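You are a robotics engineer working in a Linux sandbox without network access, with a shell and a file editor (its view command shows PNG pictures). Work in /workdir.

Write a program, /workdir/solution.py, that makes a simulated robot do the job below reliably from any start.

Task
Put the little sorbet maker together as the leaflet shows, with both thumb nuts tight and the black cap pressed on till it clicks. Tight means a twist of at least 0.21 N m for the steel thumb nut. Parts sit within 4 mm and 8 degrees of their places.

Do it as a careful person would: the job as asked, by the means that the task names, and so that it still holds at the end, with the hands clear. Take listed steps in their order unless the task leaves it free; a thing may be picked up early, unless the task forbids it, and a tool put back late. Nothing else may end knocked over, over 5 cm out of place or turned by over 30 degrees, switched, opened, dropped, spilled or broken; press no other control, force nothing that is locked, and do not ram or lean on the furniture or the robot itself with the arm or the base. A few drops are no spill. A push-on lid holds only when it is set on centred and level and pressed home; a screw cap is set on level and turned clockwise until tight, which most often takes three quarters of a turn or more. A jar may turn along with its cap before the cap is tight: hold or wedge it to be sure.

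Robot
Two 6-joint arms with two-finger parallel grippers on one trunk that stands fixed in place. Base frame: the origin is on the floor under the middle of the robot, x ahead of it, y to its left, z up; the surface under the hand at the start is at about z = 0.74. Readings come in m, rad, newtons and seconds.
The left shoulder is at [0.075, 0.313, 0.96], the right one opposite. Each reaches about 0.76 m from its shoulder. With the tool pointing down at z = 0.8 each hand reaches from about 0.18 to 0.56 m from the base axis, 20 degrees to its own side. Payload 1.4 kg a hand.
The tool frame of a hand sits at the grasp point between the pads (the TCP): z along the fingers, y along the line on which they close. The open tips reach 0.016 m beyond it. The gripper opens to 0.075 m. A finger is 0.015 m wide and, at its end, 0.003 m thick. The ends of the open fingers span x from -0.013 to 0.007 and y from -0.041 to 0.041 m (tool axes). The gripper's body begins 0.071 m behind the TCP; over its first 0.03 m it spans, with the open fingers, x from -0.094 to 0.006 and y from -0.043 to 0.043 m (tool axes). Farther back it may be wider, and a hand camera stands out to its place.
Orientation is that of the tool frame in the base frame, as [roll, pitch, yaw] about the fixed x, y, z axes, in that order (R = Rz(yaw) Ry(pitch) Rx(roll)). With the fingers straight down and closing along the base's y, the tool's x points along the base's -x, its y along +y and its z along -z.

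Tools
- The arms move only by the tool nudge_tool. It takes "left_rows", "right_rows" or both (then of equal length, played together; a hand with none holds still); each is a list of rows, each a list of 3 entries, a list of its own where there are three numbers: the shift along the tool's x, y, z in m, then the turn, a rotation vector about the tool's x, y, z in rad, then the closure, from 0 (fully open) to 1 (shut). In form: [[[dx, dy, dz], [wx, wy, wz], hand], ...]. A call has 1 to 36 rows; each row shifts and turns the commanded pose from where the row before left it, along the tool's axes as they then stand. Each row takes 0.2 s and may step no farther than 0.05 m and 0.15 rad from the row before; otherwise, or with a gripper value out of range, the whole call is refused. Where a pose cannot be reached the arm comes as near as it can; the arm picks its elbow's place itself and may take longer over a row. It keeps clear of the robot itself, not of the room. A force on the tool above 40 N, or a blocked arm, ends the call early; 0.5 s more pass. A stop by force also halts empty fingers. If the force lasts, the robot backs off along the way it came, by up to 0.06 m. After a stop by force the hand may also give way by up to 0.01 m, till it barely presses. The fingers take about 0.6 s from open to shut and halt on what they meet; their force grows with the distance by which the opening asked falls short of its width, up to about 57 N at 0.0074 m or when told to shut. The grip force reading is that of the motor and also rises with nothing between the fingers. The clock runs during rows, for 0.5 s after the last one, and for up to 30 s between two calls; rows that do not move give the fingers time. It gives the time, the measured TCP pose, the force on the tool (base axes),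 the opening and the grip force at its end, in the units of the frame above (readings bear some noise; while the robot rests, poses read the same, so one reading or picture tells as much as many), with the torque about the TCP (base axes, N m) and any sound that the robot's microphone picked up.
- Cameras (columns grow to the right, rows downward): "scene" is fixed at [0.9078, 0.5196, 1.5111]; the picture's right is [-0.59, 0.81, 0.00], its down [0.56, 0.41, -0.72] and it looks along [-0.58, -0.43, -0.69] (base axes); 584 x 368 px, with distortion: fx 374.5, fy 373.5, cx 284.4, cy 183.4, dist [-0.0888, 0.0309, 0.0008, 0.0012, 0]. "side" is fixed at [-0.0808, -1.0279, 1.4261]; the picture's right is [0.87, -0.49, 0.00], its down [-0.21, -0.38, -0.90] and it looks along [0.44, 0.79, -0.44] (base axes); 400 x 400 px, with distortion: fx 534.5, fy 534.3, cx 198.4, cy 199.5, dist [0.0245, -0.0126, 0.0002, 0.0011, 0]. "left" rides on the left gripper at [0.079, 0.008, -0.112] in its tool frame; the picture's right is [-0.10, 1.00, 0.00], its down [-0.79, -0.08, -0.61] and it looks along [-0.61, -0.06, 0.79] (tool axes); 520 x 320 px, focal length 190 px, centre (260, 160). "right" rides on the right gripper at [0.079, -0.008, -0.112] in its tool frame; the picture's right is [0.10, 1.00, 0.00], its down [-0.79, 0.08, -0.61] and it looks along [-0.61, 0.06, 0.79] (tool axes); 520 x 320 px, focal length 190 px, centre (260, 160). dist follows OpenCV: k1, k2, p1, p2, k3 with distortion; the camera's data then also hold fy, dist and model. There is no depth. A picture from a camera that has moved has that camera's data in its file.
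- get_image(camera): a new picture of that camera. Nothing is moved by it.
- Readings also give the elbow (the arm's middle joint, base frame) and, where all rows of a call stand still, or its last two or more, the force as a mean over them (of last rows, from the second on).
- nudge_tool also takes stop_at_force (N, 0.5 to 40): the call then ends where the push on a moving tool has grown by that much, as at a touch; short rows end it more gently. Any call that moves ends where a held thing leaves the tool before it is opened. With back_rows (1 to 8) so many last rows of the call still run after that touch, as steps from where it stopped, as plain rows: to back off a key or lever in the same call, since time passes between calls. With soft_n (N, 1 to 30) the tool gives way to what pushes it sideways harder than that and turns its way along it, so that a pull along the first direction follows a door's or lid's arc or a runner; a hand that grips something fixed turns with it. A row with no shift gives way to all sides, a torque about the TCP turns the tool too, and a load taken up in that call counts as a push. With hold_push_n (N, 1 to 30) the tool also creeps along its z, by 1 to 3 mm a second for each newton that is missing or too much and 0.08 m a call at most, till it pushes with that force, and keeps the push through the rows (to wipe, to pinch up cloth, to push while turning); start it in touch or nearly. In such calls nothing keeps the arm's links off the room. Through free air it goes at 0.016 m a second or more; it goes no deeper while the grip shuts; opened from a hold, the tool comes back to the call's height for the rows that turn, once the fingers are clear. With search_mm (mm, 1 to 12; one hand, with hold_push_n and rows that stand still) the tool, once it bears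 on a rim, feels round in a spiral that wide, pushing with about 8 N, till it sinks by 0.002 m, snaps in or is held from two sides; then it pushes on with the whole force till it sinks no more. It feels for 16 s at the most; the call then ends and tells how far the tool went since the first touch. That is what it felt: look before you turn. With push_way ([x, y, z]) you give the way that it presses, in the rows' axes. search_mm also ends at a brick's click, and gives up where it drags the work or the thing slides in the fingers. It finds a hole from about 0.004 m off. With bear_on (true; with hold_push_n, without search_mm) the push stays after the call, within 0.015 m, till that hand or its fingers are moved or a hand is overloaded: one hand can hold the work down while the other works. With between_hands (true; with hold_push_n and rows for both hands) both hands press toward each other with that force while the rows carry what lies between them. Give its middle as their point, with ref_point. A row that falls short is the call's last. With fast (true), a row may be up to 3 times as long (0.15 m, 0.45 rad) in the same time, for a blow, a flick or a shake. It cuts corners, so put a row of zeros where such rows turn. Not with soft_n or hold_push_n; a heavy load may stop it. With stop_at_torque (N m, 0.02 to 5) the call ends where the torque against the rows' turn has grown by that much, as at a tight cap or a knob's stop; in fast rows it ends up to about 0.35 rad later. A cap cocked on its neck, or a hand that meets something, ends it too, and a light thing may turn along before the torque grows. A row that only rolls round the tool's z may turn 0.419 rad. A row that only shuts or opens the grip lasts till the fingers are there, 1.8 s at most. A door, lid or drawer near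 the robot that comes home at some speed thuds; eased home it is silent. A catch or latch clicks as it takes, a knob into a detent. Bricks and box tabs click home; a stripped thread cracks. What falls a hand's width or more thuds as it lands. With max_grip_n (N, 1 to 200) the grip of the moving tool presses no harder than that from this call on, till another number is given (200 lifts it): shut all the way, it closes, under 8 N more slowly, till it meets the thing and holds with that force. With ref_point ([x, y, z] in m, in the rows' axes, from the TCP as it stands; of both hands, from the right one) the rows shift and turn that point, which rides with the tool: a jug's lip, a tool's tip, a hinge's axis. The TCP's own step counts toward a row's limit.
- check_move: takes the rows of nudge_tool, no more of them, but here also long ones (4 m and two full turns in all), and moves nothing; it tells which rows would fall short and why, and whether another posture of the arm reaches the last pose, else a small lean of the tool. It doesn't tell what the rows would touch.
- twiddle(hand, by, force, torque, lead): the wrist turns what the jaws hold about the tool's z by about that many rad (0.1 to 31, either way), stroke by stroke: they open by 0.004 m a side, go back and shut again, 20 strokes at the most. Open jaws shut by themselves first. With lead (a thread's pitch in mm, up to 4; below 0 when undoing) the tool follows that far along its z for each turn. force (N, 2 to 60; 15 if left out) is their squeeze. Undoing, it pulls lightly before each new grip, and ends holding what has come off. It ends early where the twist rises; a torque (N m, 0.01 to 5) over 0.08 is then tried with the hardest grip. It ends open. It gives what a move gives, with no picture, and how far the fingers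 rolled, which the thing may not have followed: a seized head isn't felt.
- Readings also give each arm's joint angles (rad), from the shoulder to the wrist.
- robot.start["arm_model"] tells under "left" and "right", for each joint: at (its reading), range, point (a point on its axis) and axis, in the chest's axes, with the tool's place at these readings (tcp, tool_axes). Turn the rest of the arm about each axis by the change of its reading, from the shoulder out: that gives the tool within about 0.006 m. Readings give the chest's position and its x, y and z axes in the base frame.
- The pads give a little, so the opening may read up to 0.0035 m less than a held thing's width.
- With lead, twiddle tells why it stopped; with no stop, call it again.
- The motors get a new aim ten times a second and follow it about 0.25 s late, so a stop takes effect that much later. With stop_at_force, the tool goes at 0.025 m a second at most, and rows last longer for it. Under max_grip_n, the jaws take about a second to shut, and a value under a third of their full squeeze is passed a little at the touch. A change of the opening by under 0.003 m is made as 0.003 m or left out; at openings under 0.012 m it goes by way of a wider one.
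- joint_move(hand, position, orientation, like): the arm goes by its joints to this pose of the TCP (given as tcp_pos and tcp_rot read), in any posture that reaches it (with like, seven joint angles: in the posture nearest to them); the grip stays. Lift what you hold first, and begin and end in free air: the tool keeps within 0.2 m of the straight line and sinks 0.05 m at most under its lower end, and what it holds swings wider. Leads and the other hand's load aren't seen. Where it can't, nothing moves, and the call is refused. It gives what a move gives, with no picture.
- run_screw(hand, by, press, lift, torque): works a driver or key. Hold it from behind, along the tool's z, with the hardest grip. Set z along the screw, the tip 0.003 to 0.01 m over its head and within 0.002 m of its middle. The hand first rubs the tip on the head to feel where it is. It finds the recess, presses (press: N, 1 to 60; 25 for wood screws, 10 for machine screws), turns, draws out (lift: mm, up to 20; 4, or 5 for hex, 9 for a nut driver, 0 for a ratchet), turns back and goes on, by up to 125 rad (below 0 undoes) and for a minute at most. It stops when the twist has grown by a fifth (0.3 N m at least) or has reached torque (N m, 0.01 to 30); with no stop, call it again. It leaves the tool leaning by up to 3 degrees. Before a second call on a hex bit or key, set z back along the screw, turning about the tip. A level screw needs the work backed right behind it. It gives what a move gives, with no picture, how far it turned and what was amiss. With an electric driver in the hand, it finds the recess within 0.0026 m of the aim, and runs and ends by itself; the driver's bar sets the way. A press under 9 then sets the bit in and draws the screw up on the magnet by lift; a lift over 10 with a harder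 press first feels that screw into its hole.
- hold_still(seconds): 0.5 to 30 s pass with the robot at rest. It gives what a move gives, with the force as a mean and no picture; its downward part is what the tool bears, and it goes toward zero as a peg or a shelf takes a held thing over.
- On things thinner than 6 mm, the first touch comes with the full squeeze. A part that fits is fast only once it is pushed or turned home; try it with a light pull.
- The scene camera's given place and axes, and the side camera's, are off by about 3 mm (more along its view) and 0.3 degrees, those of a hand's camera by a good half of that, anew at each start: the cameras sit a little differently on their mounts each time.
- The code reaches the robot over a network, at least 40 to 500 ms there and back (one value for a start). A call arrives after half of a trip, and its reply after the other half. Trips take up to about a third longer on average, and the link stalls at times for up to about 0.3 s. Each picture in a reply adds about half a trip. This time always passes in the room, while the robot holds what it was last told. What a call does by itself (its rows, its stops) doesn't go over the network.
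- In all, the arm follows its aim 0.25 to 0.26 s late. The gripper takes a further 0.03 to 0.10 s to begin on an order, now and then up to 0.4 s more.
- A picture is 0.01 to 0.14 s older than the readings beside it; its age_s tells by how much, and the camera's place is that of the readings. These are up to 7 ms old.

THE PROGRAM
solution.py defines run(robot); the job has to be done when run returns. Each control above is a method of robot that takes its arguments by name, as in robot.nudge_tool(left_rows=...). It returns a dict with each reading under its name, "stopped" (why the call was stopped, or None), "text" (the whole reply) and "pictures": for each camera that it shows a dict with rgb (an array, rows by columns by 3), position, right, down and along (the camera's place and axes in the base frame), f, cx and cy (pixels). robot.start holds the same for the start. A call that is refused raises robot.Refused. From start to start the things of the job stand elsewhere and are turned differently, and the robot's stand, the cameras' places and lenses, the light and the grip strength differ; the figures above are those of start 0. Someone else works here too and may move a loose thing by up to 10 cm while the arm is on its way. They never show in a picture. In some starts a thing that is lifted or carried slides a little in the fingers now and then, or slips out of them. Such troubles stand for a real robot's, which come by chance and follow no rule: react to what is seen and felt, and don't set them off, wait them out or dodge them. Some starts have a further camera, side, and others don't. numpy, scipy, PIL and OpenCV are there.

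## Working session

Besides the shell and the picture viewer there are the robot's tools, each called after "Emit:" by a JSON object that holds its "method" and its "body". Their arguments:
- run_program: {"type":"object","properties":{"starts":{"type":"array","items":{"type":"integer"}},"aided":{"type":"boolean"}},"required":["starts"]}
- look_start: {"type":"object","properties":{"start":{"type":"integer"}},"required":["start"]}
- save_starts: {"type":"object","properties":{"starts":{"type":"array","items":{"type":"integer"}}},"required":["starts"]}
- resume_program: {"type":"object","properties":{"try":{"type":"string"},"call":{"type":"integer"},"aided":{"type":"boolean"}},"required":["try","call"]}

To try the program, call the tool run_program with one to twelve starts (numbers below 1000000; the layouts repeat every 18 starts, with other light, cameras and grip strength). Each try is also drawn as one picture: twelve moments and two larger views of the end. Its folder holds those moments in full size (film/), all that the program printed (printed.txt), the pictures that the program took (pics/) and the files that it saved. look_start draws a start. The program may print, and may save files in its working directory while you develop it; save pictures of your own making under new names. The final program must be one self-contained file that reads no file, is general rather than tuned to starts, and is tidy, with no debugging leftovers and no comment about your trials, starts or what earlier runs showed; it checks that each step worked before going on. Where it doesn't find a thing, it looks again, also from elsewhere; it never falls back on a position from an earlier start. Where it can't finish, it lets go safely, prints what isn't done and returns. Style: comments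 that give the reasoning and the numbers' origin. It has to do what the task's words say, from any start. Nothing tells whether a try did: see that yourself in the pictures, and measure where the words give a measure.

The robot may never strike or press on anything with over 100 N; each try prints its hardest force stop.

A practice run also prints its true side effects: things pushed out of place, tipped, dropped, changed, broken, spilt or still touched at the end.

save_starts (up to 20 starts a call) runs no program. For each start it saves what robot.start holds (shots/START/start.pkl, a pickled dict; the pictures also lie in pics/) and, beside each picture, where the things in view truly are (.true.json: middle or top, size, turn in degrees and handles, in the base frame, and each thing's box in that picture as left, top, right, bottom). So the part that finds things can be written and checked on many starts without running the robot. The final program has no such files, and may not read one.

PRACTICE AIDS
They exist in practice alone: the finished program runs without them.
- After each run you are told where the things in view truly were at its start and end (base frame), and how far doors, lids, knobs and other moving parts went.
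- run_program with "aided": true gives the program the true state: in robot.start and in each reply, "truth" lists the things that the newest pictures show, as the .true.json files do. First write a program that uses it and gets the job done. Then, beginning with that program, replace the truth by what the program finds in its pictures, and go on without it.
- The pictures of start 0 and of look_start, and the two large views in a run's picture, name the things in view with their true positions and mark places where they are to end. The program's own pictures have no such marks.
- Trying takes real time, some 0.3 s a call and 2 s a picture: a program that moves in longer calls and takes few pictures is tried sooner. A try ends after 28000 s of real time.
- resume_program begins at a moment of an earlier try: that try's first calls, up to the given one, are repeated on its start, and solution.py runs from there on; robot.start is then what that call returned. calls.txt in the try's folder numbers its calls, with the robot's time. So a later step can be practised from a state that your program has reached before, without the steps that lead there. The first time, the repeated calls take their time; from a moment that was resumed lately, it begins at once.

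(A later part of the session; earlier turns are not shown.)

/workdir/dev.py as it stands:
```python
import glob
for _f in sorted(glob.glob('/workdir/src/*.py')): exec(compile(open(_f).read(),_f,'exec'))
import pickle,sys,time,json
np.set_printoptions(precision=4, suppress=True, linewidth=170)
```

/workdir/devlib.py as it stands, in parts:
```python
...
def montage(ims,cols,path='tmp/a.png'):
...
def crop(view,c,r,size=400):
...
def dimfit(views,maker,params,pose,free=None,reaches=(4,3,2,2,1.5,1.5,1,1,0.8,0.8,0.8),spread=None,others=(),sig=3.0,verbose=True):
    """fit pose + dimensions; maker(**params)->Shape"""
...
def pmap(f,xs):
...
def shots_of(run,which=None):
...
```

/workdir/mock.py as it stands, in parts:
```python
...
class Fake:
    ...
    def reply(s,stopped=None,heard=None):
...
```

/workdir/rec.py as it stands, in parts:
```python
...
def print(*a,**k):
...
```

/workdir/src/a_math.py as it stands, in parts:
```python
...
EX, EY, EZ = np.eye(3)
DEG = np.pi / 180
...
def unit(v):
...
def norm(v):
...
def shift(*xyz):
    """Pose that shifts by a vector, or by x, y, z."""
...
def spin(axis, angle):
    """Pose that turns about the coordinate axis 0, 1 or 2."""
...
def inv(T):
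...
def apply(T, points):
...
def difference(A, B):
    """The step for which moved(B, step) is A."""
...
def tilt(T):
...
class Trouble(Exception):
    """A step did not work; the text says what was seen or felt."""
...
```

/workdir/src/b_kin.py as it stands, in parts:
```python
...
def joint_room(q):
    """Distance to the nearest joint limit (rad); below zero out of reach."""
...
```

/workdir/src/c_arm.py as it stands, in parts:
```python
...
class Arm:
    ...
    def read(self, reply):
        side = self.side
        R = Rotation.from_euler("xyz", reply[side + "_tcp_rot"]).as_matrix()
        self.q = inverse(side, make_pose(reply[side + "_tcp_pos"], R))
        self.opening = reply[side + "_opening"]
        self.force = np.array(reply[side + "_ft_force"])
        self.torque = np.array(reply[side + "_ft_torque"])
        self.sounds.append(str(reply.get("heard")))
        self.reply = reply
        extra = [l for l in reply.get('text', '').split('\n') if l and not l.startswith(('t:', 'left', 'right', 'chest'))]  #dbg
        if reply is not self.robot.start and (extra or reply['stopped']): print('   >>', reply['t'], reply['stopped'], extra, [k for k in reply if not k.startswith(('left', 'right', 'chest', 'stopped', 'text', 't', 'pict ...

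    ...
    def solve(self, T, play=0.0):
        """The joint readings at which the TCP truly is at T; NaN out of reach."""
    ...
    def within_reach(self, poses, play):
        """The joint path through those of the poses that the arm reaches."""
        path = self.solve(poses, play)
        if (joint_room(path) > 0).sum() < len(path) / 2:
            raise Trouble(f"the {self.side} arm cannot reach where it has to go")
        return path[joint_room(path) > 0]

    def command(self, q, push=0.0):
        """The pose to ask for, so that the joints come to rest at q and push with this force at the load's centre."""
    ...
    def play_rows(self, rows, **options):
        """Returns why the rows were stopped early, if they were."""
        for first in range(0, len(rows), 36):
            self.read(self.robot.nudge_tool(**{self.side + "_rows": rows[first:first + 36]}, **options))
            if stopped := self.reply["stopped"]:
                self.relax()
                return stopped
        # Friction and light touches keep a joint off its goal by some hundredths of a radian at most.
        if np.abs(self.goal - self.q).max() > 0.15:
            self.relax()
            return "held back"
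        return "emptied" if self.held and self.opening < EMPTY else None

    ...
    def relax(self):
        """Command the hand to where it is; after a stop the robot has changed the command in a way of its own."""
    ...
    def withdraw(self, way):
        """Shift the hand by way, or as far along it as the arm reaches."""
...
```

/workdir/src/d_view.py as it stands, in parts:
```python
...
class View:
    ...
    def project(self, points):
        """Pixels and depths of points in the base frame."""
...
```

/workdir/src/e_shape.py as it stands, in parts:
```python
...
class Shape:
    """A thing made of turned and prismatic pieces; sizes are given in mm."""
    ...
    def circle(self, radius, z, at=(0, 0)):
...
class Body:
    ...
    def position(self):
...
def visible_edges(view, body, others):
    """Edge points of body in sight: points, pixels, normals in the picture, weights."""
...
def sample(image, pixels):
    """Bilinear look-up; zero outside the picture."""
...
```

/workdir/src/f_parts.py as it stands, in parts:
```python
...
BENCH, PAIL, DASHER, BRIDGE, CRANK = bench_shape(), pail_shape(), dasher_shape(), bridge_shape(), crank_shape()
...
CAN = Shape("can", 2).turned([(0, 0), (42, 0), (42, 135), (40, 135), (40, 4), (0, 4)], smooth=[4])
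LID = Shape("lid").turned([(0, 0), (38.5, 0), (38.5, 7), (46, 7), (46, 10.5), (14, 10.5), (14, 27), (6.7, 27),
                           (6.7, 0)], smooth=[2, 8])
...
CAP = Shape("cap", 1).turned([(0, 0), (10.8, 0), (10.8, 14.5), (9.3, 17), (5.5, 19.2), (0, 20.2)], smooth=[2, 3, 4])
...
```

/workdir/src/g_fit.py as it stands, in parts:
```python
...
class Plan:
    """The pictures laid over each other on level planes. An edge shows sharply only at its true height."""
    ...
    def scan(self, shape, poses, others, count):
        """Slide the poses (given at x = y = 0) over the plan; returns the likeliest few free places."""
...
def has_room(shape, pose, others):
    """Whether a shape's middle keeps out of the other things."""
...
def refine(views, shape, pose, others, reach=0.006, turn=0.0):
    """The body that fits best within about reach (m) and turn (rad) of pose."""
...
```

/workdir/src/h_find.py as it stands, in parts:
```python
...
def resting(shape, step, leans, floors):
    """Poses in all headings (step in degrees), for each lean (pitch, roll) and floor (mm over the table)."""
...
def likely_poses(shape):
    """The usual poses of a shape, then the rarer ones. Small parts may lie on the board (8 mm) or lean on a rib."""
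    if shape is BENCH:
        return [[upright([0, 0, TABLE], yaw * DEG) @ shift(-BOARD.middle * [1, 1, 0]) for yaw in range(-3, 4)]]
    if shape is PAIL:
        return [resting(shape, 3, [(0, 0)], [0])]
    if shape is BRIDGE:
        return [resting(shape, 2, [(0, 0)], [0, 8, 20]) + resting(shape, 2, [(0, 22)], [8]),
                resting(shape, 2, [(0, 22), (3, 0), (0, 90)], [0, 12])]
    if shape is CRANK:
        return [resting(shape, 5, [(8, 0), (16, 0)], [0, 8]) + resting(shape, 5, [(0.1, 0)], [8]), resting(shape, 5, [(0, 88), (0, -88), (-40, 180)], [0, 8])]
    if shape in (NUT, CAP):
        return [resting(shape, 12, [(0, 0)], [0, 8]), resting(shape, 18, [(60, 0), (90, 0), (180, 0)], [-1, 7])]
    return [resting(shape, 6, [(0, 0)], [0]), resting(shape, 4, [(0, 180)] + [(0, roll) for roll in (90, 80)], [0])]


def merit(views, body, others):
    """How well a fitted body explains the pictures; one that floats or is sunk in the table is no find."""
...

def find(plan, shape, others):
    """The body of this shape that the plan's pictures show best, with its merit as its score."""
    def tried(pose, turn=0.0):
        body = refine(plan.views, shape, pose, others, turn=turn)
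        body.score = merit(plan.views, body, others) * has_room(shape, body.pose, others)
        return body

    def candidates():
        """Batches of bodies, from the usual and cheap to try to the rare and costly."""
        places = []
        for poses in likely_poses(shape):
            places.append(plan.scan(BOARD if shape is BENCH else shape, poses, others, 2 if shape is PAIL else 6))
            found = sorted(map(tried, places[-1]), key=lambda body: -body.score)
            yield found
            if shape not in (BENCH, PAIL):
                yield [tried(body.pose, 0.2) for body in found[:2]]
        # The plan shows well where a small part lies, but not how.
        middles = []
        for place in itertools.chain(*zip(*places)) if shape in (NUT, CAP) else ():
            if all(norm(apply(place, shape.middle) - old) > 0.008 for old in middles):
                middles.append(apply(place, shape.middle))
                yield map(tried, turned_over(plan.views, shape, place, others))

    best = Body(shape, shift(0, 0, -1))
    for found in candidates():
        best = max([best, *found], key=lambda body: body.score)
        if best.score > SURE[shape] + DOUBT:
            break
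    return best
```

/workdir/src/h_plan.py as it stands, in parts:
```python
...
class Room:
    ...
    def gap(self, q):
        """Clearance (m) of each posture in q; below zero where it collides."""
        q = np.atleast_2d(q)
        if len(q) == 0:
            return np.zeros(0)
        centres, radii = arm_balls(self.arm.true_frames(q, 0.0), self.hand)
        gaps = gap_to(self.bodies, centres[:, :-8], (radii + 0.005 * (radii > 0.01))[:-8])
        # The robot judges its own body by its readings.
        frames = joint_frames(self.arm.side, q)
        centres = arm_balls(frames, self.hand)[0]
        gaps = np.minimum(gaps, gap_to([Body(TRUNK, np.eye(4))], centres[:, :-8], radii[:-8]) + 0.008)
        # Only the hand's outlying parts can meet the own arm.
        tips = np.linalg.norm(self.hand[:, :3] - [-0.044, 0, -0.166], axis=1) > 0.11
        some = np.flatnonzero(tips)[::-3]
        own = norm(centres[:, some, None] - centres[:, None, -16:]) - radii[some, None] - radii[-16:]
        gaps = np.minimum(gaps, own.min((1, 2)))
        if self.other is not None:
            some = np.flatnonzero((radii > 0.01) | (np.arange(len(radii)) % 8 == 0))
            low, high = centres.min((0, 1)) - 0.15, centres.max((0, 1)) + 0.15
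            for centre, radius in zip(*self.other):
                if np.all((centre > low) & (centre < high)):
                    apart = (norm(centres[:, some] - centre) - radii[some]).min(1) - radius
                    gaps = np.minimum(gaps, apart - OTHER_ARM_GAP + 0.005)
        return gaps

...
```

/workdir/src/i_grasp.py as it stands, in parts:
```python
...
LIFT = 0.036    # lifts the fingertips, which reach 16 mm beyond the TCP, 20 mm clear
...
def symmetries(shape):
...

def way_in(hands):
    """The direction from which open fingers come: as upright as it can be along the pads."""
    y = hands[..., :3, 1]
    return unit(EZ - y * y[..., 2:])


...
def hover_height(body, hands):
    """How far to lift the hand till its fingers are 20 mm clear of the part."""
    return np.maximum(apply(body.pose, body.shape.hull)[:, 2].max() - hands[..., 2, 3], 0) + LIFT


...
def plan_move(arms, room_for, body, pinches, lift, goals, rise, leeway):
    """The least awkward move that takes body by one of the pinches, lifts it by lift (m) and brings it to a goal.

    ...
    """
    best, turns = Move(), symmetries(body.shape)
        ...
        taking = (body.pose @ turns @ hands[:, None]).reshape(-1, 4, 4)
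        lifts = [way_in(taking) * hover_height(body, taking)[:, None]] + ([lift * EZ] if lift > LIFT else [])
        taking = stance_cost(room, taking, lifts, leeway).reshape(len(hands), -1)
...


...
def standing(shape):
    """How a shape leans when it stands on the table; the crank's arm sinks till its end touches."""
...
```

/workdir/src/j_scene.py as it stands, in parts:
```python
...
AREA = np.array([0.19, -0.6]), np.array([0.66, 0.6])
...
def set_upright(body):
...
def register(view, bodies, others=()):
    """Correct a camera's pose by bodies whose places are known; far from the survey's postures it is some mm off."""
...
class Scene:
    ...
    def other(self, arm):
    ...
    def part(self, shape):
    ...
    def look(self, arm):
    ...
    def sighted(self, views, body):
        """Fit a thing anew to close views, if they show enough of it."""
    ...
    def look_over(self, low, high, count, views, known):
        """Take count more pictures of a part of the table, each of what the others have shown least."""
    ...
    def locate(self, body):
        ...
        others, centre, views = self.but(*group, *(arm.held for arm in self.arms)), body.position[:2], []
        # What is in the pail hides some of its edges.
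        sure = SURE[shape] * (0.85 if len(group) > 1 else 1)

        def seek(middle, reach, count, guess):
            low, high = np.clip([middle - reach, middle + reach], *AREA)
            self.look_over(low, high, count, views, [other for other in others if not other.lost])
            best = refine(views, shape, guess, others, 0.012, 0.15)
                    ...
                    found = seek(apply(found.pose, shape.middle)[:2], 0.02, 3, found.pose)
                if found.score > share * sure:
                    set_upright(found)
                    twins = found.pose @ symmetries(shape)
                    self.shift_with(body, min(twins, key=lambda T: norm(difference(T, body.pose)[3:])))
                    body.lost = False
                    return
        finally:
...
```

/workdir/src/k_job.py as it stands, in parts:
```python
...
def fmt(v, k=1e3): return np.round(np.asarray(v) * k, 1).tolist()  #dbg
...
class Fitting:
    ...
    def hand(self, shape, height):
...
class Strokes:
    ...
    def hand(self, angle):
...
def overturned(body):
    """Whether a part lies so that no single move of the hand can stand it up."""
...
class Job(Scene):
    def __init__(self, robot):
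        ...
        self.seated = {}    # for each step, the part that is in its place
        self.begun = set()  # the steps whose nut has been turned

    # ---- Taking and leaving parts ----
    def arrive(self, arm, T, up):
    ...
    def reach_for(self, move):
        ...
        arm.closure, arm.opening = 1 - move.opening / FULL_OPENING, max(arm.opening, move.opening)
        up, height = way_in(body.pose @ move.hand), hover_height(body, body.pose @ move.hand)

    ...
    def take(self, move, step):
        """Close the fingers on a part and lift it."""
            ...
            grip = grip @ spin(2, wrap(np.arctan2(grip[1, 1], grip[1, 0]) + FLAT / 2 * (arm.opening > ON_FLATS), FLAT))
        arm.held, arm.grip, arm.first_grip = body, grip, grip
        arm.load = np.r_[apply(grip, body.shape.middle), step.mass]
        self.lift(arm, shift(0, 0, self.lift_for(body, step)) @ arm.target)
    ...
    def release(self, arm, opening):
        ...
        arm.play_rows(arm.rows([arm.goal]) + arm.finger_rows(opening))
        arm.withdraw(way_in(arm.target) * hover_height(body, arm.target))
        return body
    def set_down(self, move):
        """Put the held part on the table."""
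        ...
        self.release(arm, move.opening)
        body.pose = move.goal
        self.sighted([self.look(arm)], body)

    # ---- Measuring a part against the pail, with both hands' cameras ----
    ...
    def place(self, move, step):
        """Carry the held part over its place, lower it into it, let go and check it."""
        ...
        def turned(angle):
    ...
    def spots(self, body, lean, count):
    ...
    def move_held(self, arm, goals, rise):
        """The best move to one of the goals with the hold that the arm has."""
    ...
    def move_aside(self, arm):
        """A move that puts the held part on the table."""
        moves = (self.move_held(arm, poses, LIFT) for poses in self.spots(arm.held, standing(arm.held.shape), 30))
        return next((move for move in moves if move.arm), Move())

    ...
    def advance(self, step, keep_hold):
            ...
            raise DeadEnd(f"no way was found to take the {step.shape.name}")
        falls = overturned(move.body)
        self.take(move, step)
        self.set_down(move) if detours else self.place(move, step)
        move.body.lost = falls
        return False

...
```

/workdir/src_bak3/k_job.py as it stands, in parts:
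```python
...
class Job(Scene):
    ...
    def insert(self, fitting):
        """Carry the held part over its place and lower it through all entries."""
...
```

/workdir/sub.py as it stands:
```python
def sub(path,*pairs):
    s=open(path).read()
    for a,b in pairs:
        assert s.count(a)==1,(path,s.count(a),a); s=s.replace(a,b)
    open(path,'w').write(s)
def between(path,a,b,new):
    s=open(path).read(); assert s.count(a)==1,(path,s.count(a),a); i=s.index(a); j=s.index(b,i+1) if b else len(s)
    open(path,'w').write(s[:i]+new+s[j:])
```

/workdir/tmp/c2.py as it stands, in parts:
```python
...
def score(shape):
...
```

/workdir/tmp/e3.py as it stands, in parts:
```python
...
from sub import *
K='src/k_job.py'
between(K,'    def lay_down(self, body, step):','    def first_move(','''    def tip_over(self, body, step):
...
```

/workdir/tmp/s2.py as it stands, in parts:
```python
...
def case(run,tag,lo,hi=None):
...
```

View /workdir/tmp/a.png

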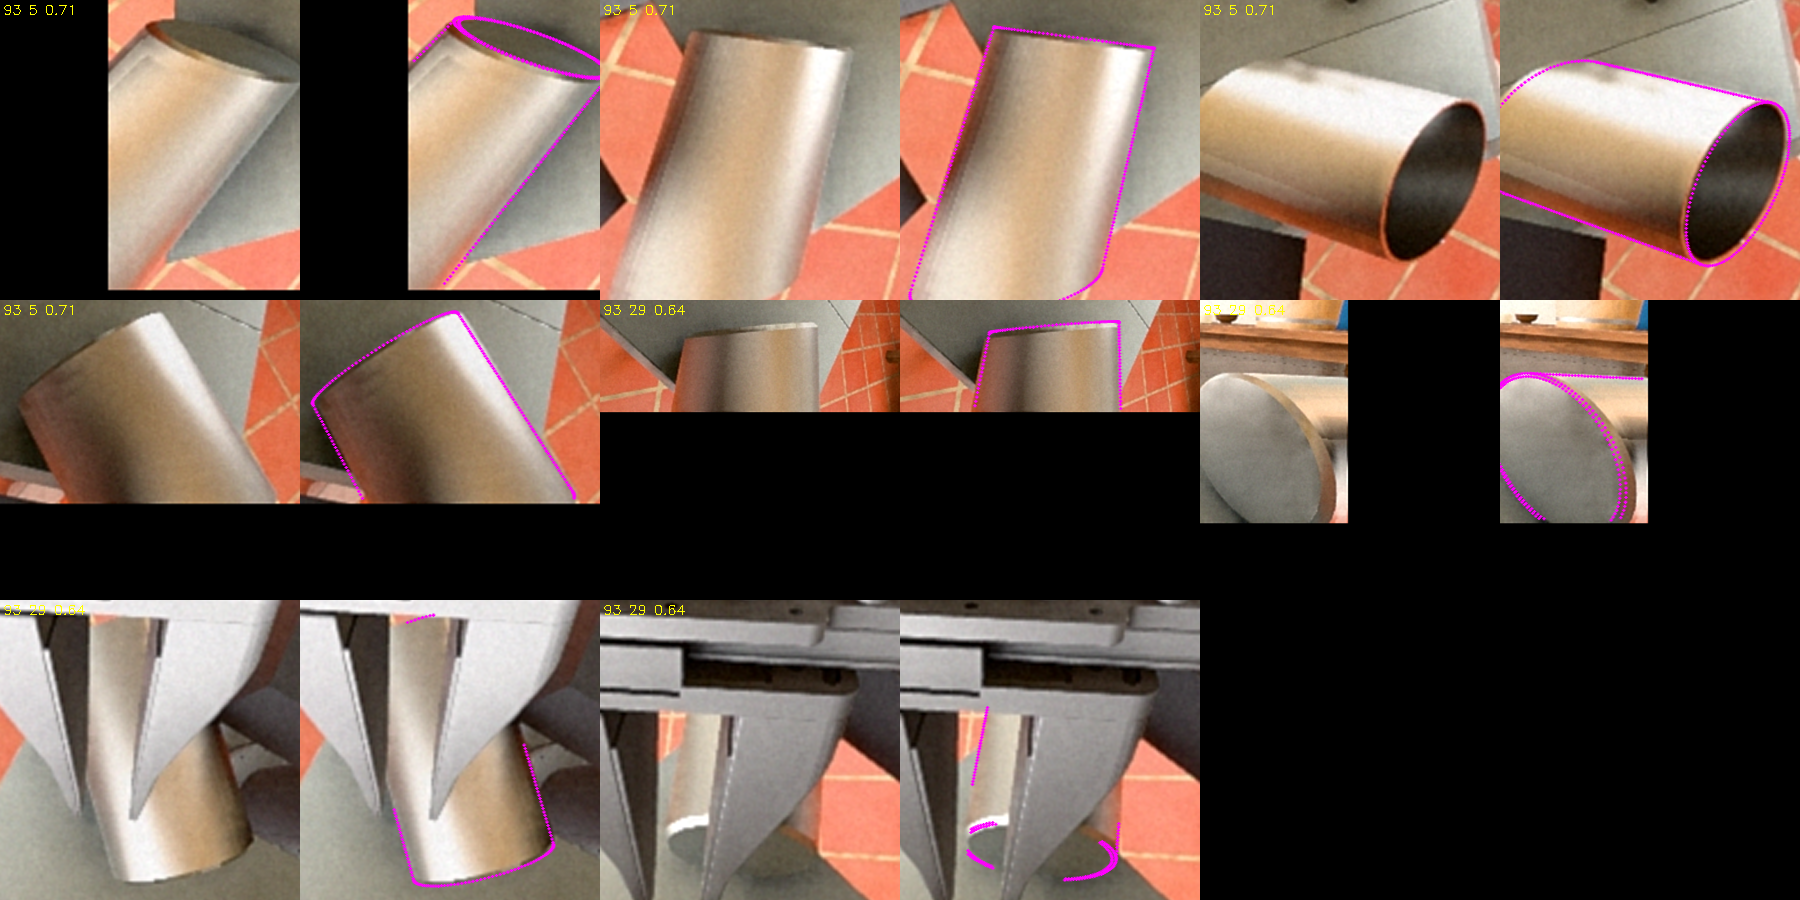

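```bash
cd /workdir; cat > tmp/w2.py <<'E'
import sys; sys.path.insert(0,'/workdir')
from devlib import *
def over(shape,pose): return pose @ shift(shape.middle) @ spin(0, np.pi) @ shift(-shape.middle)
def maker(rf,hf,r,h): return Shape("can", 2).turned([(0, 0), (rf, 0),(r,hf), (r, h), (40, h), (40, 4), (0, 4)], smooth=[5])
S=shots_of('025_start93',[5,10,15,20,29]); ims=[]
for k,(views,bodies,others,c) in S.items():
    b=bodies[0]
    for pose in (b.pose,over(CAN,b.pose)):
        f=refine(views,CAN,pose,others,.008,.15)
        B,p=dimfit(views,maker,dict(rf=41,hf=4,r=42,h=135),f.pose,free=['rf','hf'],others=others,spread=[.003]*3+[.03]*3,sig=1.5)
        for v in views: v.place(v.rest)
views,bodies,others,c=S[29]; b=bodies[0]
for k,i in ((29,1),(5,0),(5,1),(15,0),(20,0),(20,1)):
    v=S[k][0][i]; b=S[k][1][0]; ims.append(crop(v,apply(b.pose,np.array([0,0,.135])),.06,500))
montage(ims,3)
E
python3 tmp/w2.py
```

```text
pos [ 0.1729 -0.4983  0.7802] yaw 143.7 tilt 90.3 score 0.67 rf=39.84(0.11) hf=4.00(1.50)
pos [ 0.2535 -0.3885  0.7816] yaw 143.7 tilt 90.5 score 0.69 rf=39.43(0.15) hf=4.00(1.50)
pos [ 0.2307 -0.3853  0.7813] yaw -19.6 tilt 89.6 score 0.77 rf=36.81(0.31) hf=4.00(1.50)
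pos [ 0.1848 -0.5147  0.7823] yaw -19.6 tilt 90.7 score 0.67 rf=35.84(0.41) hf=4.00(1.50)
pos [ 0.171  -0.4855  0.7812] yaw 137.5 tilt 89.4 score 0.66 rf=40.95(0.28) hf=4.00(1.50)
pos [ 0.2623 -0.3861  0.7824] yaw 137.5 tilt 90.7 score 0.62 rf=41.76(0.13) hf=4.00(1.50)
pos [ 0.1889 -0.5098  0.7822] yaw 161.0 tilt 91.2 score 0.66 rf=38.79(0.24) hf=4.00(1.50)
pos [ 0.2333 -0.3811  0.7803] yaw 160.9 tilt 89.7 score 0.79 rf=44.72(0.07) hf=4.00(1.50)
pos [ 0.1447 -0.5005  0.7828] yaw 132.6 tilt 90.9 score 0.58 rf=40.77(1.09) hf=4.00(1.50)
pos [ 0.2427 -0.4088  0.7817] yaw 133.7 tilt 90.3 score 0.63 rf=41.89(0.08) hf=4.00(1.50)
```

View /workdir/tmp/a.png

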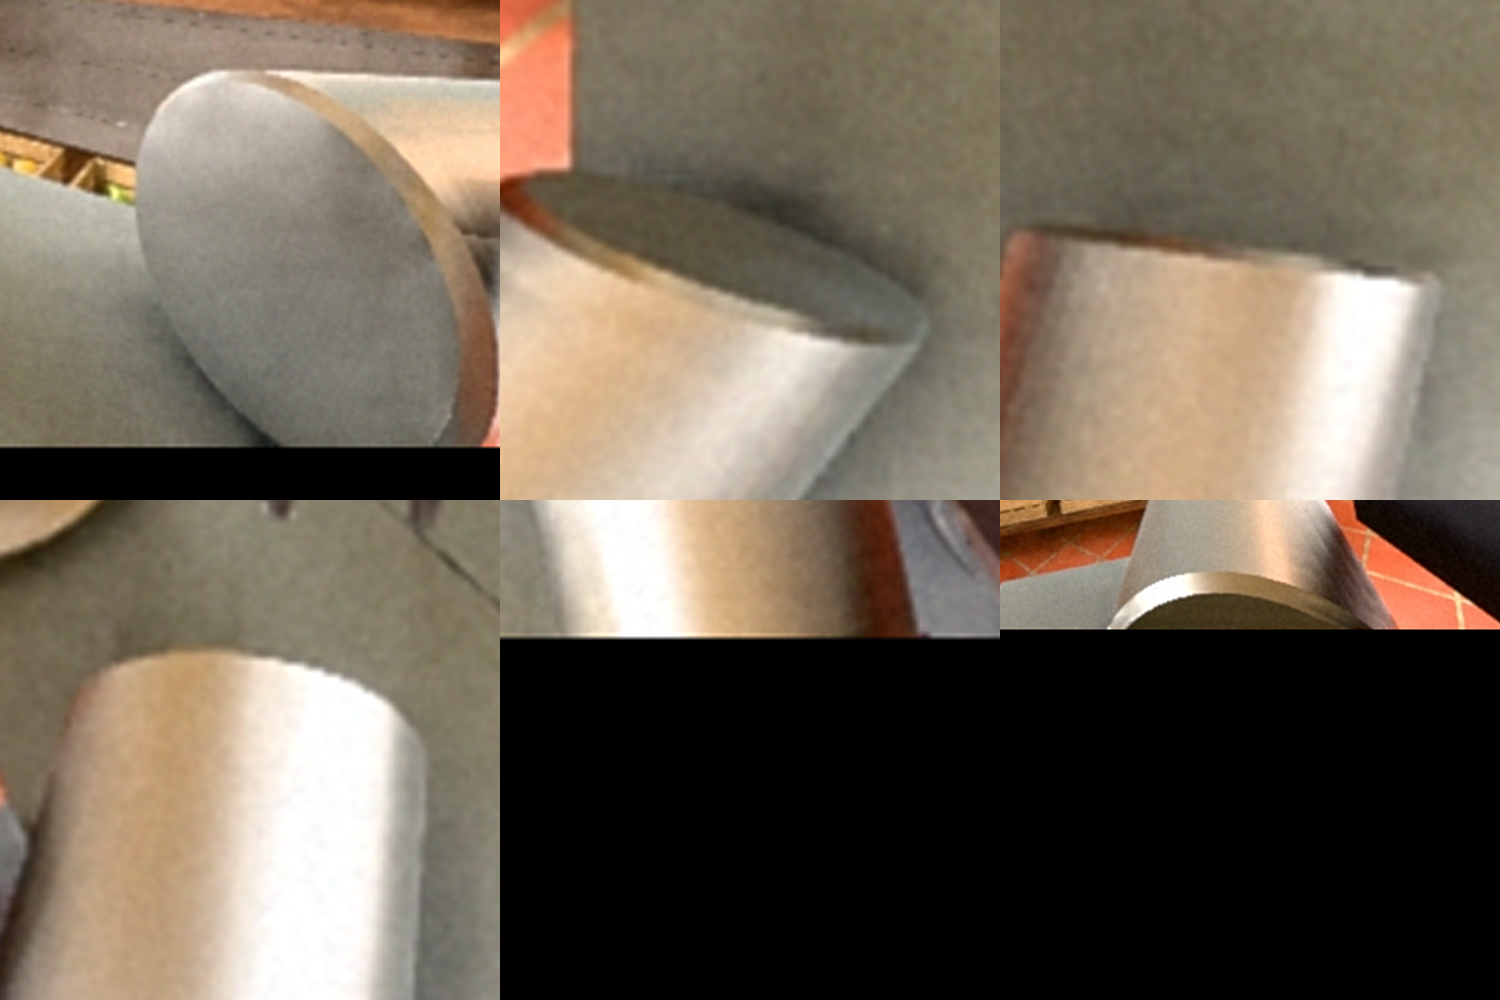

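```bash
cd /workdir; cat > tmp/w2.py <<'E'
import sys; sys.path.insert(0,'/workdir')
from devlib import *
def over(shape,pose): return pose @ shift(shape.middle) @ spin(0, np.pi) @ shift(-shape.middle)
C2=Shape("can", 2).turned([(0, 0), (42, 0), (42, 135), (40, 135), (40, 4), (0, 4)], smooth=[4]).circle(42,4)
S=shots_of('025_start93',[5,10,15,20,29]); ims=[]
for k,(views,bodies,others,c) in S.items():
    b=bodies[0]
    for pose in (b.pose,over(CAN,b.pose)):
        f=refine(views,C2,pose,others,.008,.15)
        dark=[sample(v.colour,v.project(apply(f.pose,np.array([[0,0,.135]])))[0])[0,0].round() for v in views if (v.camera[:3,3]-apply(f.pose,np.array([0,0,.135])))@f.pose[:3,2]>.02]
        print(k,f.pose[:3,2].round(1),round(f.score,2),dark,end=' | ')
    print()
def one(run):
    out=[]
    for k,(views,bodies,others,c) in shots_of(run,range(0,6)).items():
        if bodies[0].shape is CAN and len(bodies)==1:
            a,b=(refine(views,s,bodies[0].pose,others,.002) for s in (CAN,C2)); out.append('%.2f>%.2f dz%.1f'%(a.score,b.score,(b.position[2]-a.position[2])*1e3))
    return run,out
for o in pmap(one,[os.path.basename(p) for p in sorted(glob.glob('runs/02[34]_*'))]): print(*o)
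E
python3 tmp/w2.py
```

```text
5 [0.6 0.8 0. ] 0.66 [np.float32(84.0)] | 5 [-0.6 -0.8  0. ] 0.66 [np.float32(63.0)] | 
10 [-0.3 -0.9  0. ] 0.7 [] | 10 [ 0.3  0.9 -0. ] 0.65 [np.float32(0.0)] | 
15 [0.7 0.7 0. ] 0.66 [np.float32(56.0)] | 15 [-0.7 -0.7  0. ] 0.6 [] | 
20 [ 0.3  0.9 -0. ] 0.66 [np.float32(0.0)] | 20 [-0.3 -0.9  0. ] 0.77 [np.float32(114.0)] | 
29 [ 0.7  0.7 -0. ] 0.59 [np.float32(132.0), np.float32(113.0)] | 29 [-0.7 -0.7  0. ] 0.57 [] | 
023_start54 ['0.73>0.73 dz0.0', '0.73>0.72 dz-0.0', '0.73>0.73 dz-0.0']
023_start56 ['0.66>0.66 dz0.0', '0.62>0.62 dz-0.0', '0.64>0.64 dz-0.0', '0.68>0.68 dz-0.0']
023_start57 ['0.64>0.64 dz0.0', '0.65>0.65 dz0.0', '0.65>0.65 dz0.0']
023_start58 ['0.79>0.79 dz0.0', '0.72>0.73 dz0.0', '0.75>0.75 dz0.0']
023_start62 ['0.80>0.80 dz0.0', '0.79>0.79 dz-0.0', '0.80>0.80 dz-0.0']
023_start65 ['0.78>0.78 dz0.0', '0.74>0.74 dz-0.0', '0.76>0.76 dz-0.0']
023_start67 ['0.70>0.70 dz0.0', '0.77>0.77 dz0.0', '0.75>0.75 dz0.0']
023_start69 ['0.59>0.59 dz1.2', '0.64>0.64 dz0.0', '0.61>0.61 dz-0.0', '0.62>0.63 dz0.0']
024_start72 ['0.73>0.73 dz0.0', '0.69>0.69 dz-0.0', '0.71>0.71 dz-0.0']
024_start79 ['0.69>0.69 dz0.0', '0.70>0.70 dz0.0', '0.70>0.70 dz0.0']
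024_start81 ['0.75>0.75 dz0.0', '0.70>0.70 dz-0.0', '0.72>0.72 dz0.0']
024_start85 ['0.63>0.63 dz0.0', '0.60>0.60 dz0.0', '0.62>0.62 dz0.0']
024_start87 []
024_start88 ['0.69>0.69 dz0.0', '0.67>0.67 dz-0.0', '0.68>0.68 dz-0.0']
024_start89 ['0.79>0.79 dz0.0', '0.73>0.73 dz-0.0', '0.77>0.77 dz0.0']
```

```bash
cd /workdir; cp -r src src_bak7; cat > tmp/e1.py <<'E'
import sys; sys.path.insert(0,'/workdir')
from sub import sub
sub('src/c_arm.py',
('''            if stopped := self.reply["stopped"]:
                self.relax()
                return stopped
''','''            # A row that is out of reach ends the call too, but only the reply's text tells of it.
            if stopped := self.reply["stopped"] or ("out of reach" if "out of reach" in self.reply["text"] else None):
                self.relax()
                return stopped
'''),
('''        path = self.solve(poses, play)
        if (joint_room(path) > 0).sum() < len(path) / 2:
            raise Trouble(f"the {self.side} arm cannot reach where it has to go")
        return path[joint_room(path) > 0]
''','''        path = self.solve(poses, play)
        fine = joint_room(path) > 0.03      # the commands lie up to 0.02 rad beyond the path
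        if fine.mean() < 0.5:
            raise Trouble(f"the {self.side} arm cannot reach where it has to go")
        return path[fine]
'''),
("if l and not l.startswith(('t:', 'left', 'right', 'chest'))]","if l and (not l.startswith(('t:', 'left', 'right', 'chest')) or l.startswith(('left hand', 'right hand')))]"))
sub('src/h_plan.py',
('''        # The robot judges its own body by its readings.
''','''        # The robot judges its own body by its readings; it lets the wrist come 8 mm nearer than the hand.
'''),
("centres[:, :-8], radii[:-8]) + 0.008)","centres[:, :-8], (radii - 0.008 * (radii > 0.04))[:-8]))"))
sub('src/h_find.py',
('''    return [resting(shape, 6, [(0, 0)], [0]), resting(shape, 4, [(0, 180)] + [(0, roll) for roll in (90, 80)], [0])]
''','''    # The dasher lies on two of its blades; an overturned lid stands on its hub or leans on its rim too.
    fallen = {CAN: [(0, 90), (0, 180)], DASHER: [(45, 90), (-45, 90)], LID: [(0, 180), (0, 153)]}[shape]
    return [resting(shape, 6, [(0, 0)], [0]), resting(shape, 3, fallen, [0, 6])]
'''),
('''def find(plan, shape, others):
    """The body of this shape that the plan's pictures show best, with its merit as its score."""
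    def tried(pose, turn=0.0):
        body = refine(plan.views, shape, pose, others, turn=turn)
        body.score = merit(plan.views, body, others) * has_room(shape, body.pose, others)
        return body

''','''def either_way(views, body, others):
    """The body's pose or that turned end for end, whichever fits better; round parts look much alike both ways."""
    middle = shift(body.shape.middle)
    bodies = [refine(views, body.shape, pose, others, 0.008, 0.15)
              for pose in (body.pose, body.pose @ middle @ spin(0, np.pi) @ inv(middle))]
    return max(bodies, key=lambda each: each.score).pose


def find(plan, shape, others):
    """The body of this shape that the plan's pictures show best, with its merit as its score."""
    def tried(pose, turn=0.0):
        body = refine(plan.views, shape, pose, others, turn=turn)
        body.score = merit(plan.views, body, others) * has_room(shape, body.pose, others)
        return body

'''))
sub('src/j_scene.py',
('''                if found.score > share * sure:
                    set_upright(found)
''','''                if found.score > share * sure:
                    if shape in (CAN, CAP) and tilt(found.pose) > 45 * DEG:
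                        self.look_over(*(apply(found.pose, shape.middle)[:2] + [[-0.02], [0.02]]), 4, views, known)
                        found.pose = either_way(views, found, others)
                    set_upright(found)
'''),
("self.look_over(low, high, count, views, [other for other in others if not other.lost])","self.look_over(low, high, count, views, known)"),
('''        # What is in the pail hides some of its edges.
''','''        known = [other for other in others if not other.lost]
        # What is in the pail hides some of its edges.
'''))
sub('src/i_grasp.py',
('''def way_in(hands):
    """The direction from which open fingers come: as upright as it can be along the pads."""
    y = hands[..., :3, 1]
    return unit(EZ - y * y[..., 2:])
''','''def open_side(body):
    """The side from which fingers get at a part: from above, but at the can through its mouth."""
    return body.pose[:3, 2] if body.shape is CAN else EZ


def way_in(body, hands):
    """The direction from which open fingers come: as near to the open side as it can be along the pads."""
    y, side = hands[..., :3, 1], open_side(body)
    return unit(side - y * (y @ side)[..., None])
'''),
('''    """How far to lift the hand till its fingers are 20 mm clear of the part."""
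    return np.maximum(apply(body.pose, body.shape.hull)[:, 2].max() - hands[..., 2, 3], 0) + LIFT
''','''    """How far to draw the hand back till its fingers are 20 mm clear of the part."""
    side = open_side(body)
    return np.maximum((apply(body.pose, body.shape.hull) @ side).max() - hands[..., :3, 3] @ side, 0) + LIFT
'''),
("lifts = [way_in(taking) *","lifts = [way_in(body, taking) *"))
sub('src/k_job.py',
("up, height = way_in(body.pose @ move.hand), hover_height","up, height = way_in(body, body.pose @ move.hand), hover_height"),
("arm.withdraw(way_in(arm.target) * hover","arm.withdraw(way_in(body, arm.target) * hover"),
('''        self.begun = set()  # the steps whose nut has been turned
''','''        self.begun = set()  # the steps whose nut has been turned
        self.taken = None   # how the part lay that was taken last
'''),
('''        arm.held, arm.grip, arm.first_grip = body, grip, grip
''','''        arm.held, arm.grip, arm.first_grip, self.taken = body, grip, grip, body.pose
'''),
('''        """A move that puts the held part on the table."""
        moves = (self.move_held(arm, poses, LIFT) for poses in self.spots(arm.held, standing(arm.held.shape), 30))
''','''        """A move that puts the held part on the table: standing, or else as it lay before."""
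        moves = (self.move_held(arm, poses, LIFT)
                 for lean in (standing(arm.held.shape), self.taken) for poses in self.spots(arm.held, lean, 30))
'''),
('''        body.pose = move.goal
        self.sighted([self.look(arm)], body)
''','''        # A part that does not stand may have rolled or fallen over, and is looked for anew.
        body.pose, body.lost = move.goal, tilt(move.goal) > 20 * DEG
        if not body.lost:
            self.sighted([self.look(arm)], body)
'''),
('''        falls = overturned(move.body)
        self.take(move, step)
        self.set_down(move) if detours else self.place(move, step)
        move.body.lost = falls
''','''        self.take(move, step)
        self.set_down(move) if detours else self.place(move, step)
'''))
E
python3 tmp/e1.py && ./build.sh rec.py && grep -n "way_in\|hover_height" src/*.py tmp/u2.py mock.py | cut -c1-170; cat mock.py | head -70
```

```text
src/i_grasp.py:43:def way_in(body, hands):
src/i_grasp.py:83:def hover_height(body, hands):
src/i_grasp.py:106:        lifts = [way_in(body, taking) * hover_height(body, taking)[:, None]] + ([lift * EZ] if lift > LIFT else [])
src/k_job.py:279:        up, height = way_in(body, body.pose @ move.hand), hover_height(body, body.pose @ move.hand)
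src/k_job.py:334:        arm.withdraw(way_in(body, arm.target) * hover_height(body, arm.target))
src/k_job.py:532:        arm.withdraw(hover_height(nut, arm.target) * EZ)
src/k_job.py:595:        arm.withdraw(hover_height(crank, arm.target) * EZ)
"""Kinematic stand-in for the robot, to run the job's logic offline: python3 mock.py layout..."""
import os; os.environ['OMP_NUM_THREADS']=os.environ['OPENBLAS_NUM_THREADS']='1'
import sys; sys.path.insert(0,'/workdir')
import devlib, dev, traceback
from devlib import *
G=dev.__dict__
class Fake:
    Refused=ValueError
    def __init__(s,J):
        s.J=J; s.cmd={a.side:forward(a.side,a.q) for a in J.arms}; s.open={h:.075 for h in s.cmd}; s.t=0; s.calls=s.rows=s.pics=0; s.turn=0; s.start=None; s.width=.02; s.pushes=0; s.stack=[]; s.hold=None
    def reply(s,stopped=None,heard=None):
        r=dict(stopped=stopped,text='',t=round(s.t,1),heard=heard)
        for a in s.J.arms:
            h=a.side; q=inverse(h,s.cmd[h]); assert joint_room(q)>-0.02,('out of reach',h,q,s.stack)
            fr=a.true_frames(q,0.); q=q-a.bias-FRICTION_LAG*a.way+(a.load[3]*GRAVITY)@jacobian(fr,apply(fr[6],a.load[:3]))[:3]/STIFFNESS
            q=a.goal
            if a.held and ('lower' in s.stack and 'on_pin' not in s.stack or 'set_down' in s.stack and 'travel' not in s.stack): q=a.solve(shift(0,0,.003)@a.target,a.play)
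            if 'on_pin' in s.stack and a.held: q=a.q+.3*(a.goal-a.q)
            T=forward(h,q)
            r.update({h+'_tcp_pos':T[:3,3],h+'_tcp_rot':Rotation.from_matrix(T[:3,:3]).as_euler('xyz'),h+'_opening':s.open[h],h+'_ft_force':[0,0,0],h+'_ft_torque':[0,0,.1+max(0,s.turn-6.1*2*np.pi)/DEG*.033],h+'_grasp_force':0,h+'_joint angles':[0]*7})
        return r
    def nudge_tool(s,left_rows=None,right_rows=None,stop_at_torque=None,**kw):
        h='left' if left_rows else 'right'; rows=left_rows or right_rows; assert 1<=len(rows)<=36; s.calls+=1; s.t+=.6
        s.stack=[f.name for f in traceback.extract_stack()]; s.pushes=s.pushes+1 if s.stack[-5:-3].count('press') or (s.stack[-5]=='press') else 0
        for d,w,c in rows:
            assert norm(np.array(d))<=.05 and norm(np.array(w))<=.15 and 0<=c<=1; s.rows+=1; s.t+=.2
            old=s.cmd[h]; s.cmd[h]=old@moved(np.eye(4),np.r_[d,w]); s.open[h]=max(.075*(1-c),s.width)
            if 'turn' in s.stack:
                s.turn-=difference(s.cmd[h],old)[5]
                if stop_at_torque and s.turn>6.1*2*np.pi: return s.reply('stopped: torque')
        return s.reply(heard='snap' if s.pushes==6 else None)
    def joint_move(s,hand,position,orientation,like):
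        s.calls+=1; s.t+=.9; s.stack=[]; s.pushes=0; s.cmd[hand]=make_pose(position,Rotation.from_euler('xyz',orientation).as_matrix()); return s.reply()
def make(s):
    S,V,tr=survey_of(RUNS[s],'lev'); J=Job.__new__(Job); J.__dict__.update(S.__dict__); R=J.robot=Fake(J); J.assembled=[J.part(PAIL)]; J.seated={}; J.begun=set(); out=[]
    for b in J.things: set_upright(b)
    for a in J.arms: a.robot=R; a.skew=np.zeros(6); J.last_view[a]=[v for v in V if v.arm is a][0]; a.read(R.reply())
    def look(arm):
        R.pics+=1; J.last_view[arm].play=arm.play.copy(); v=J.imagine(arm,arm.q); v.opening=arm.opening; v.clear=np.pad(v.free_mask(3)[2:-2,2:-2],2); v.blockers=[arm_as_body(J.other(arm))]; J.last_view[arm]=v; return v
    J.look=look; G['search']=lambda views,shape,poses,shifts,others=():(poses[len(poses)//2],.5); G['reconsider']=lambda *a:None
    G['print']=(lambda *a:out.append(' '.join(map(str,a))))
    g=J.reach_for
    def reach_for(move): R.width=(.025 if move.body.shape is NUT else max(move.width-.001,.004)) if move.width else 0; R.turn=0; g(move)
    J.reach_for=reach_for
    su=J.square_up; done=[]
    def square_up():
        if done: return True
        done.append(1); return su()
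    J.square_up=square_up
    bo=J.back_off; n=[0]
    def back_off():
        n[0]+=1; bo()
        if n[0]>3: raise RuntimeError('too many')
    J.back_off=back_off
    return J,R,out
def one(s):
    J,R,out=make(s); t0=time.process_time(); o=[]
    for step in STEPS:
        if step.shape is CAP and J.part(CRANK).base:
            c=J.part(CRANK); c.expected=c.expected@spin(2,(-1)**s*6*DEG); c.pose=c.base.pose@c.expected
        try: J.do(step); o.append(step.shape.name+' %.0f'%R.t)
        except DeadEnd as e:
            o.append('FAILED %s'%e)
            if step not in J.seated:
                b=[b for b in J.things if b.shape is step.shape and b not in J.assembled][0]; b.base=J.part(PAIL); b.expected=step.seats[0]; b.spread=[1e-3]*6; b.pose=b.base.pose@b.expected; J.assembled.append(b)
        except Exception: o.append(traceback.format_exc()[-700:]); break
    else: J.finish()
    open(f'tmp/mock{s}.txt','w').write('\n'.join(out))
    return '%2d '%s+' | '.join(o)+' calls %d rows %d pics %d cpu %.0f'%(R.calls,R.rows,R.pics,time.process_time()-t0)+''.join('\n     '+l for l in out if l.startswith('Trouble'))[:600]
if __name__=='__main__': print('\n'.join(pmap(one,[int(x) for x in sys.argv[1:]] or RUNS)))
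```

```bash
cd /workdir; python3 - <<'E'
import sys; sys.path.insert(0,'/workdir')
from sub import sub
sub('mock.py',("    J.reach_for=reach_for\n","    J.reach_for=reach_for; J.locate=lambda b:setattr(b,'lost',False)\n"))
E
cat > tmp/w3.py <<'E'
import sys; sys.path.insert(0,'/workdir'); sys.path.insert(0,'/workdir/tmp')
from devlib import *
from s2 import case
def one(a):
    run,lo,c=a; J,V=case(run,'0can',lo); others=[b for b in J.things if b.shape is not DASHER]; out=[]
    for v in V: register(v,others)
    for n in (3,7,12,len(V)):
        t=time.time(); b=find(Plan(V[:n],*np.clip([np.array(c[:2])-.23,np.array(c[:2])+.23],*AREA)),DASHER,others)
        out.append('%s n%d %.2f miss %s tilt %d %ds'%(run,n,b.score,fmt(apply(b.pose,DASHER.middle)-c),tilt(b.pose)/DEG,time.time()-t))
    return out
for o in pmap(one,[('025_start92',120,[0.446,0.206,0.772]),('025_start94',105,[0.4,-0.259,0.768])]): print(*o,sep='\n')
E
python3 tmp/w3.py
```

```text
025_start92 n3 0.30 miss [51.9, 34.3, -6.1] tilt 88 6s
025_start92 n7 0.35 miss [47.8, 20.0, -8.6] tilt 82 13s
025_start92 n12 0.34 miss [50.5, 22.0, -9.6] tilt 82 21s
025_start92 n36 0.74 miss [8.2, -4.0, -0.1] tilt 89 29s
025_start94 n3 0.35 miss [-15.4, -21.6, 6.0] tilt 91 5s
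025_start94 n7 0.30 miss [-89.0, 121.1, 71.6] tilt 9 9s
025_start94 n12 0.73 miss [16.9, -1.1, -0.3] tilt 90 14s
025_start94 n36 0.75 miss [16.7, -2.0, 0.4] tilt 89 23s
```

```bash
cd /workdir; grep -e "^pail" -e "T . pail" runs/025_start9[24]/log.txt; cat > tmp/w4.py <<'E'
import sys; sys.path.insert(0,'/workdir'); sys.path.insert(0,'/workdir/tmp')
from devlib import *
from s2 import case
def one(a):
    run,lo,c=a; J,V=case(run,'0can',lo); others=[b for b in J.things if b.shape is not DASHER]; out=[]
    for v in V: register(v,others)
    A=np.clip([np.array(c[:2])-.23,np.array(c[:2])+.23],*AREA)
    b=find(Plan(V,*A),DASHER,others); out.append(str([round(visible_edges(v,b,others)[3].sum()) for v in V]))
    for n in (3,7,12,24):
        plan=Plan(V[:n],*A); pl=plan.scan(DASHER,likely_poses(DASHER)[1],others,60)
        d=[min(norm(difference(p@s,b.pose)*[1,1,1,.1,.1,.1]) for s in symmetries(DASHER)) for p in pl]; k=np.argmin(d)
        out.append('%s n%d rank %d %s score there %.2f'%(run,n,k,fmt(d[k]),refine(V[:n],DASHER,b.pose,others).score))
    return out
for o in pmap(one,[('025_start92',120,[0.446,0.206,0.772]),('025_start94',105,[0.4,-0.259,0.768])]): print(*o,sep='\n')
E
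python3 tmp/w4.py
```

```text
runs/025_start92/log.txt:      T 7 pail [0.486, 0.09, 0.838] 164.0 0 [0.74, 0.937]
runs/025_start92/log.txt:pail [0.4924 0.0863 0.7392] 164 0 0.73
runs/025_start94/log.txt:      T 6 pail [0.398, 0.059, 0.838] 106.0 0 [0.74, 0.937]
runs/025_start94/log.txt:pail [0.4149 0.0584 0.7393] 107 0 0.71
[376, 402, 72, 335, 212, 0, 187, 68, 174, 89, 0, 69, 132, 120, 12, 412, 0, 0, 0, 41, 0, 0, 0, 0, 271, 203, 240, 205, 62, 0, 0, 0, 0, 35, 0, 0]
025_start92 n3 rank 53 31.2 score there 0.76
025_start92 n7 rank 16 17.4 score there 0.74
025_start92 n12 rank 11 17.4 score there 0.75
025_start92 n24 rank 8 17.4 score there 0.75
[386, 514, 422, 332, 210, 426, 441, 45, 524, 562, 423, 334, 0, 201, 166, 195, 0, 0, 0, 0, 4, 227, 0, 440, 0, 201, 0, 0, 0, 181, 432, 0, 237, 263, 36, 154]
025_start94 n3 rank 21 141.5 score there 0.75
025_start94 n7 rank 37 128.6 score there 0.75
025_start94 n12 rank 1 10.9 score there 0.73
025_start94 n24 rank 0 10.9 score there 0.73
```

```bash
cd /workdir; cat > tmp/w4.py <<'E'
import sys; sys.path.insert(0,'/workdir'); sys.path.insert(0,'/workdir/tmp')
from devlib import *
from s2 import case
def one(a):
    run,lo,c=a; J,V=case(run,'0can',lo); others=[b for b in J.things if b.shape is not DASHER]; out=[]
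    for v in V: register(v,others)
    A=np.clip([np.array(c[:2])-.23,np.array(c[:2])+.23],*AREA)
    b=find(Plan(V,*A),DASHER,others); out.append(str(b.pose.round(3))+str(apply(b.pose,DASHER.hull)[:,2].min()))
    for name,poses in (('own',[shift(-apply(b.pose,DASHER.middle)*[1,1,0])@b.pose]),('all',likely_poses(DASHER)[1]),('fine',resting(DASHER,1.5,[(45,90),(-45,90)],[0,3,6]))):
      for n in (3,7,12):
        plan=Plan(V[:n],*A); t=time.time(); pl=plan.scan(DASHER,poses,others,60)
        d=[min((difference(p@s@shift(DASHER.middle),b.pose@shift(DASHER.middle)) for s in symmetries(DASHER)),key=norm) for p in pl]; k=np.argmin([norm(x*[1,1,1,.1,.1,.1]) for x in d])
        out.append('%s %s n%d rank %d %s %ds'%(run,name,n,k,fmt(d[k]),time.time()-t))
    return out
for o in pmap(one,[('025_start92',120,[0.446,0.206,0.772]),('025_start94',105,[0.4,-0.259,0.768])]): print(*o,sep='\n')
E
python3 tmp/w4.py
```

```text
[[-0.143  0.107 -0.984  0.551]
 [-0.803  0.568  0.179  0.184]
 [ 0.578  0.816  0.005  0.771]
 [ 0.     0.     0.     1.   ]]0.740188312726699
025_start92 own n3 rank 0 [-0.2, -0.0, 0.0, 0.0, 0.0, 0.0] 0s
025_start92 own n7 rank 0 [-0.2, -2.0, 0.0, 0.0, 0.0, 0.0] 0s
025_start92 own n12 rank 0 [-0.2, -2.0, 0.0, 0.0, 0.0, 0.0] 1s
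025_start92 all n3 rank 53 [1.8, 10.0, -4.1, -168.8, 15.0, 127.7] 3s
025_start92 all n7 rank 16 [-0.2, -0.0, 1.9, -167.6, 23.8, 23.2] 3s
025_start92 all n12 rank 11 [-0.2, -0.0, 1.9, -167.6, 23.8, 23.2] 3s
025_start92 fine n3 rank 41 [1.8, 8.0, -4.1, -168.5, 17.2, 101.6] 9s
025_start92 fine n7 rank 17 [-0.2, -0.0, 1.9, -167.6, 23.8, 23.2] 9s
025_start92 fine n12 rank 15 [-0.2, -0.0, 1.9, -167.6, 23.8, 23.2] 10s
[[-0.539 -0.546 -0.641  0.479]
 [-0.45  -0.456  0.768 -0.336]
 [-0.712  0.702  0.     0.768]
 [ 0.     0.     0.     1.   ]]0.7403816579294314
025_start94 own n3 rank 0 [1.3, -0.0, 0.0, 0.0, 0.0, 0.0] 0s
025_start94 own n7 rank 0 [-6.7, 10.0, 0.0, 0.0, 0.0, 0.0] 0s
025_start94 own n12 rank 0 [1.3, -0.0, 0.0, 0.0, 0.0, 0.0] 0s
025_start94 all n3 rank 36 [-94.7, -24.0, -0.6, -2.6, 6.4, -695.4] 3s
025_start94 all n7 rank 37 [-84.7, 70.0, -0.6, -5.6, 3.9, 456.5] 3s
025_start94 all n12 rank 1 [-4.7, 10.0, -0.6, -4.5, 5.0, -14.8] 4s
025_start94 fine n3 rank 42 [-94.7, -20.0, 5.4, -2.5, 6.4, -721.6] 9s
025_start94 fine n7 rank 28 [-84.7, 70.0, -0.6, -5.5, 3.9, 430.3] 9s
025_start94 fine n12 rank 0 [3.3, 2.0, -0.6, -4.6, 5.0, 11.4] 9s
```

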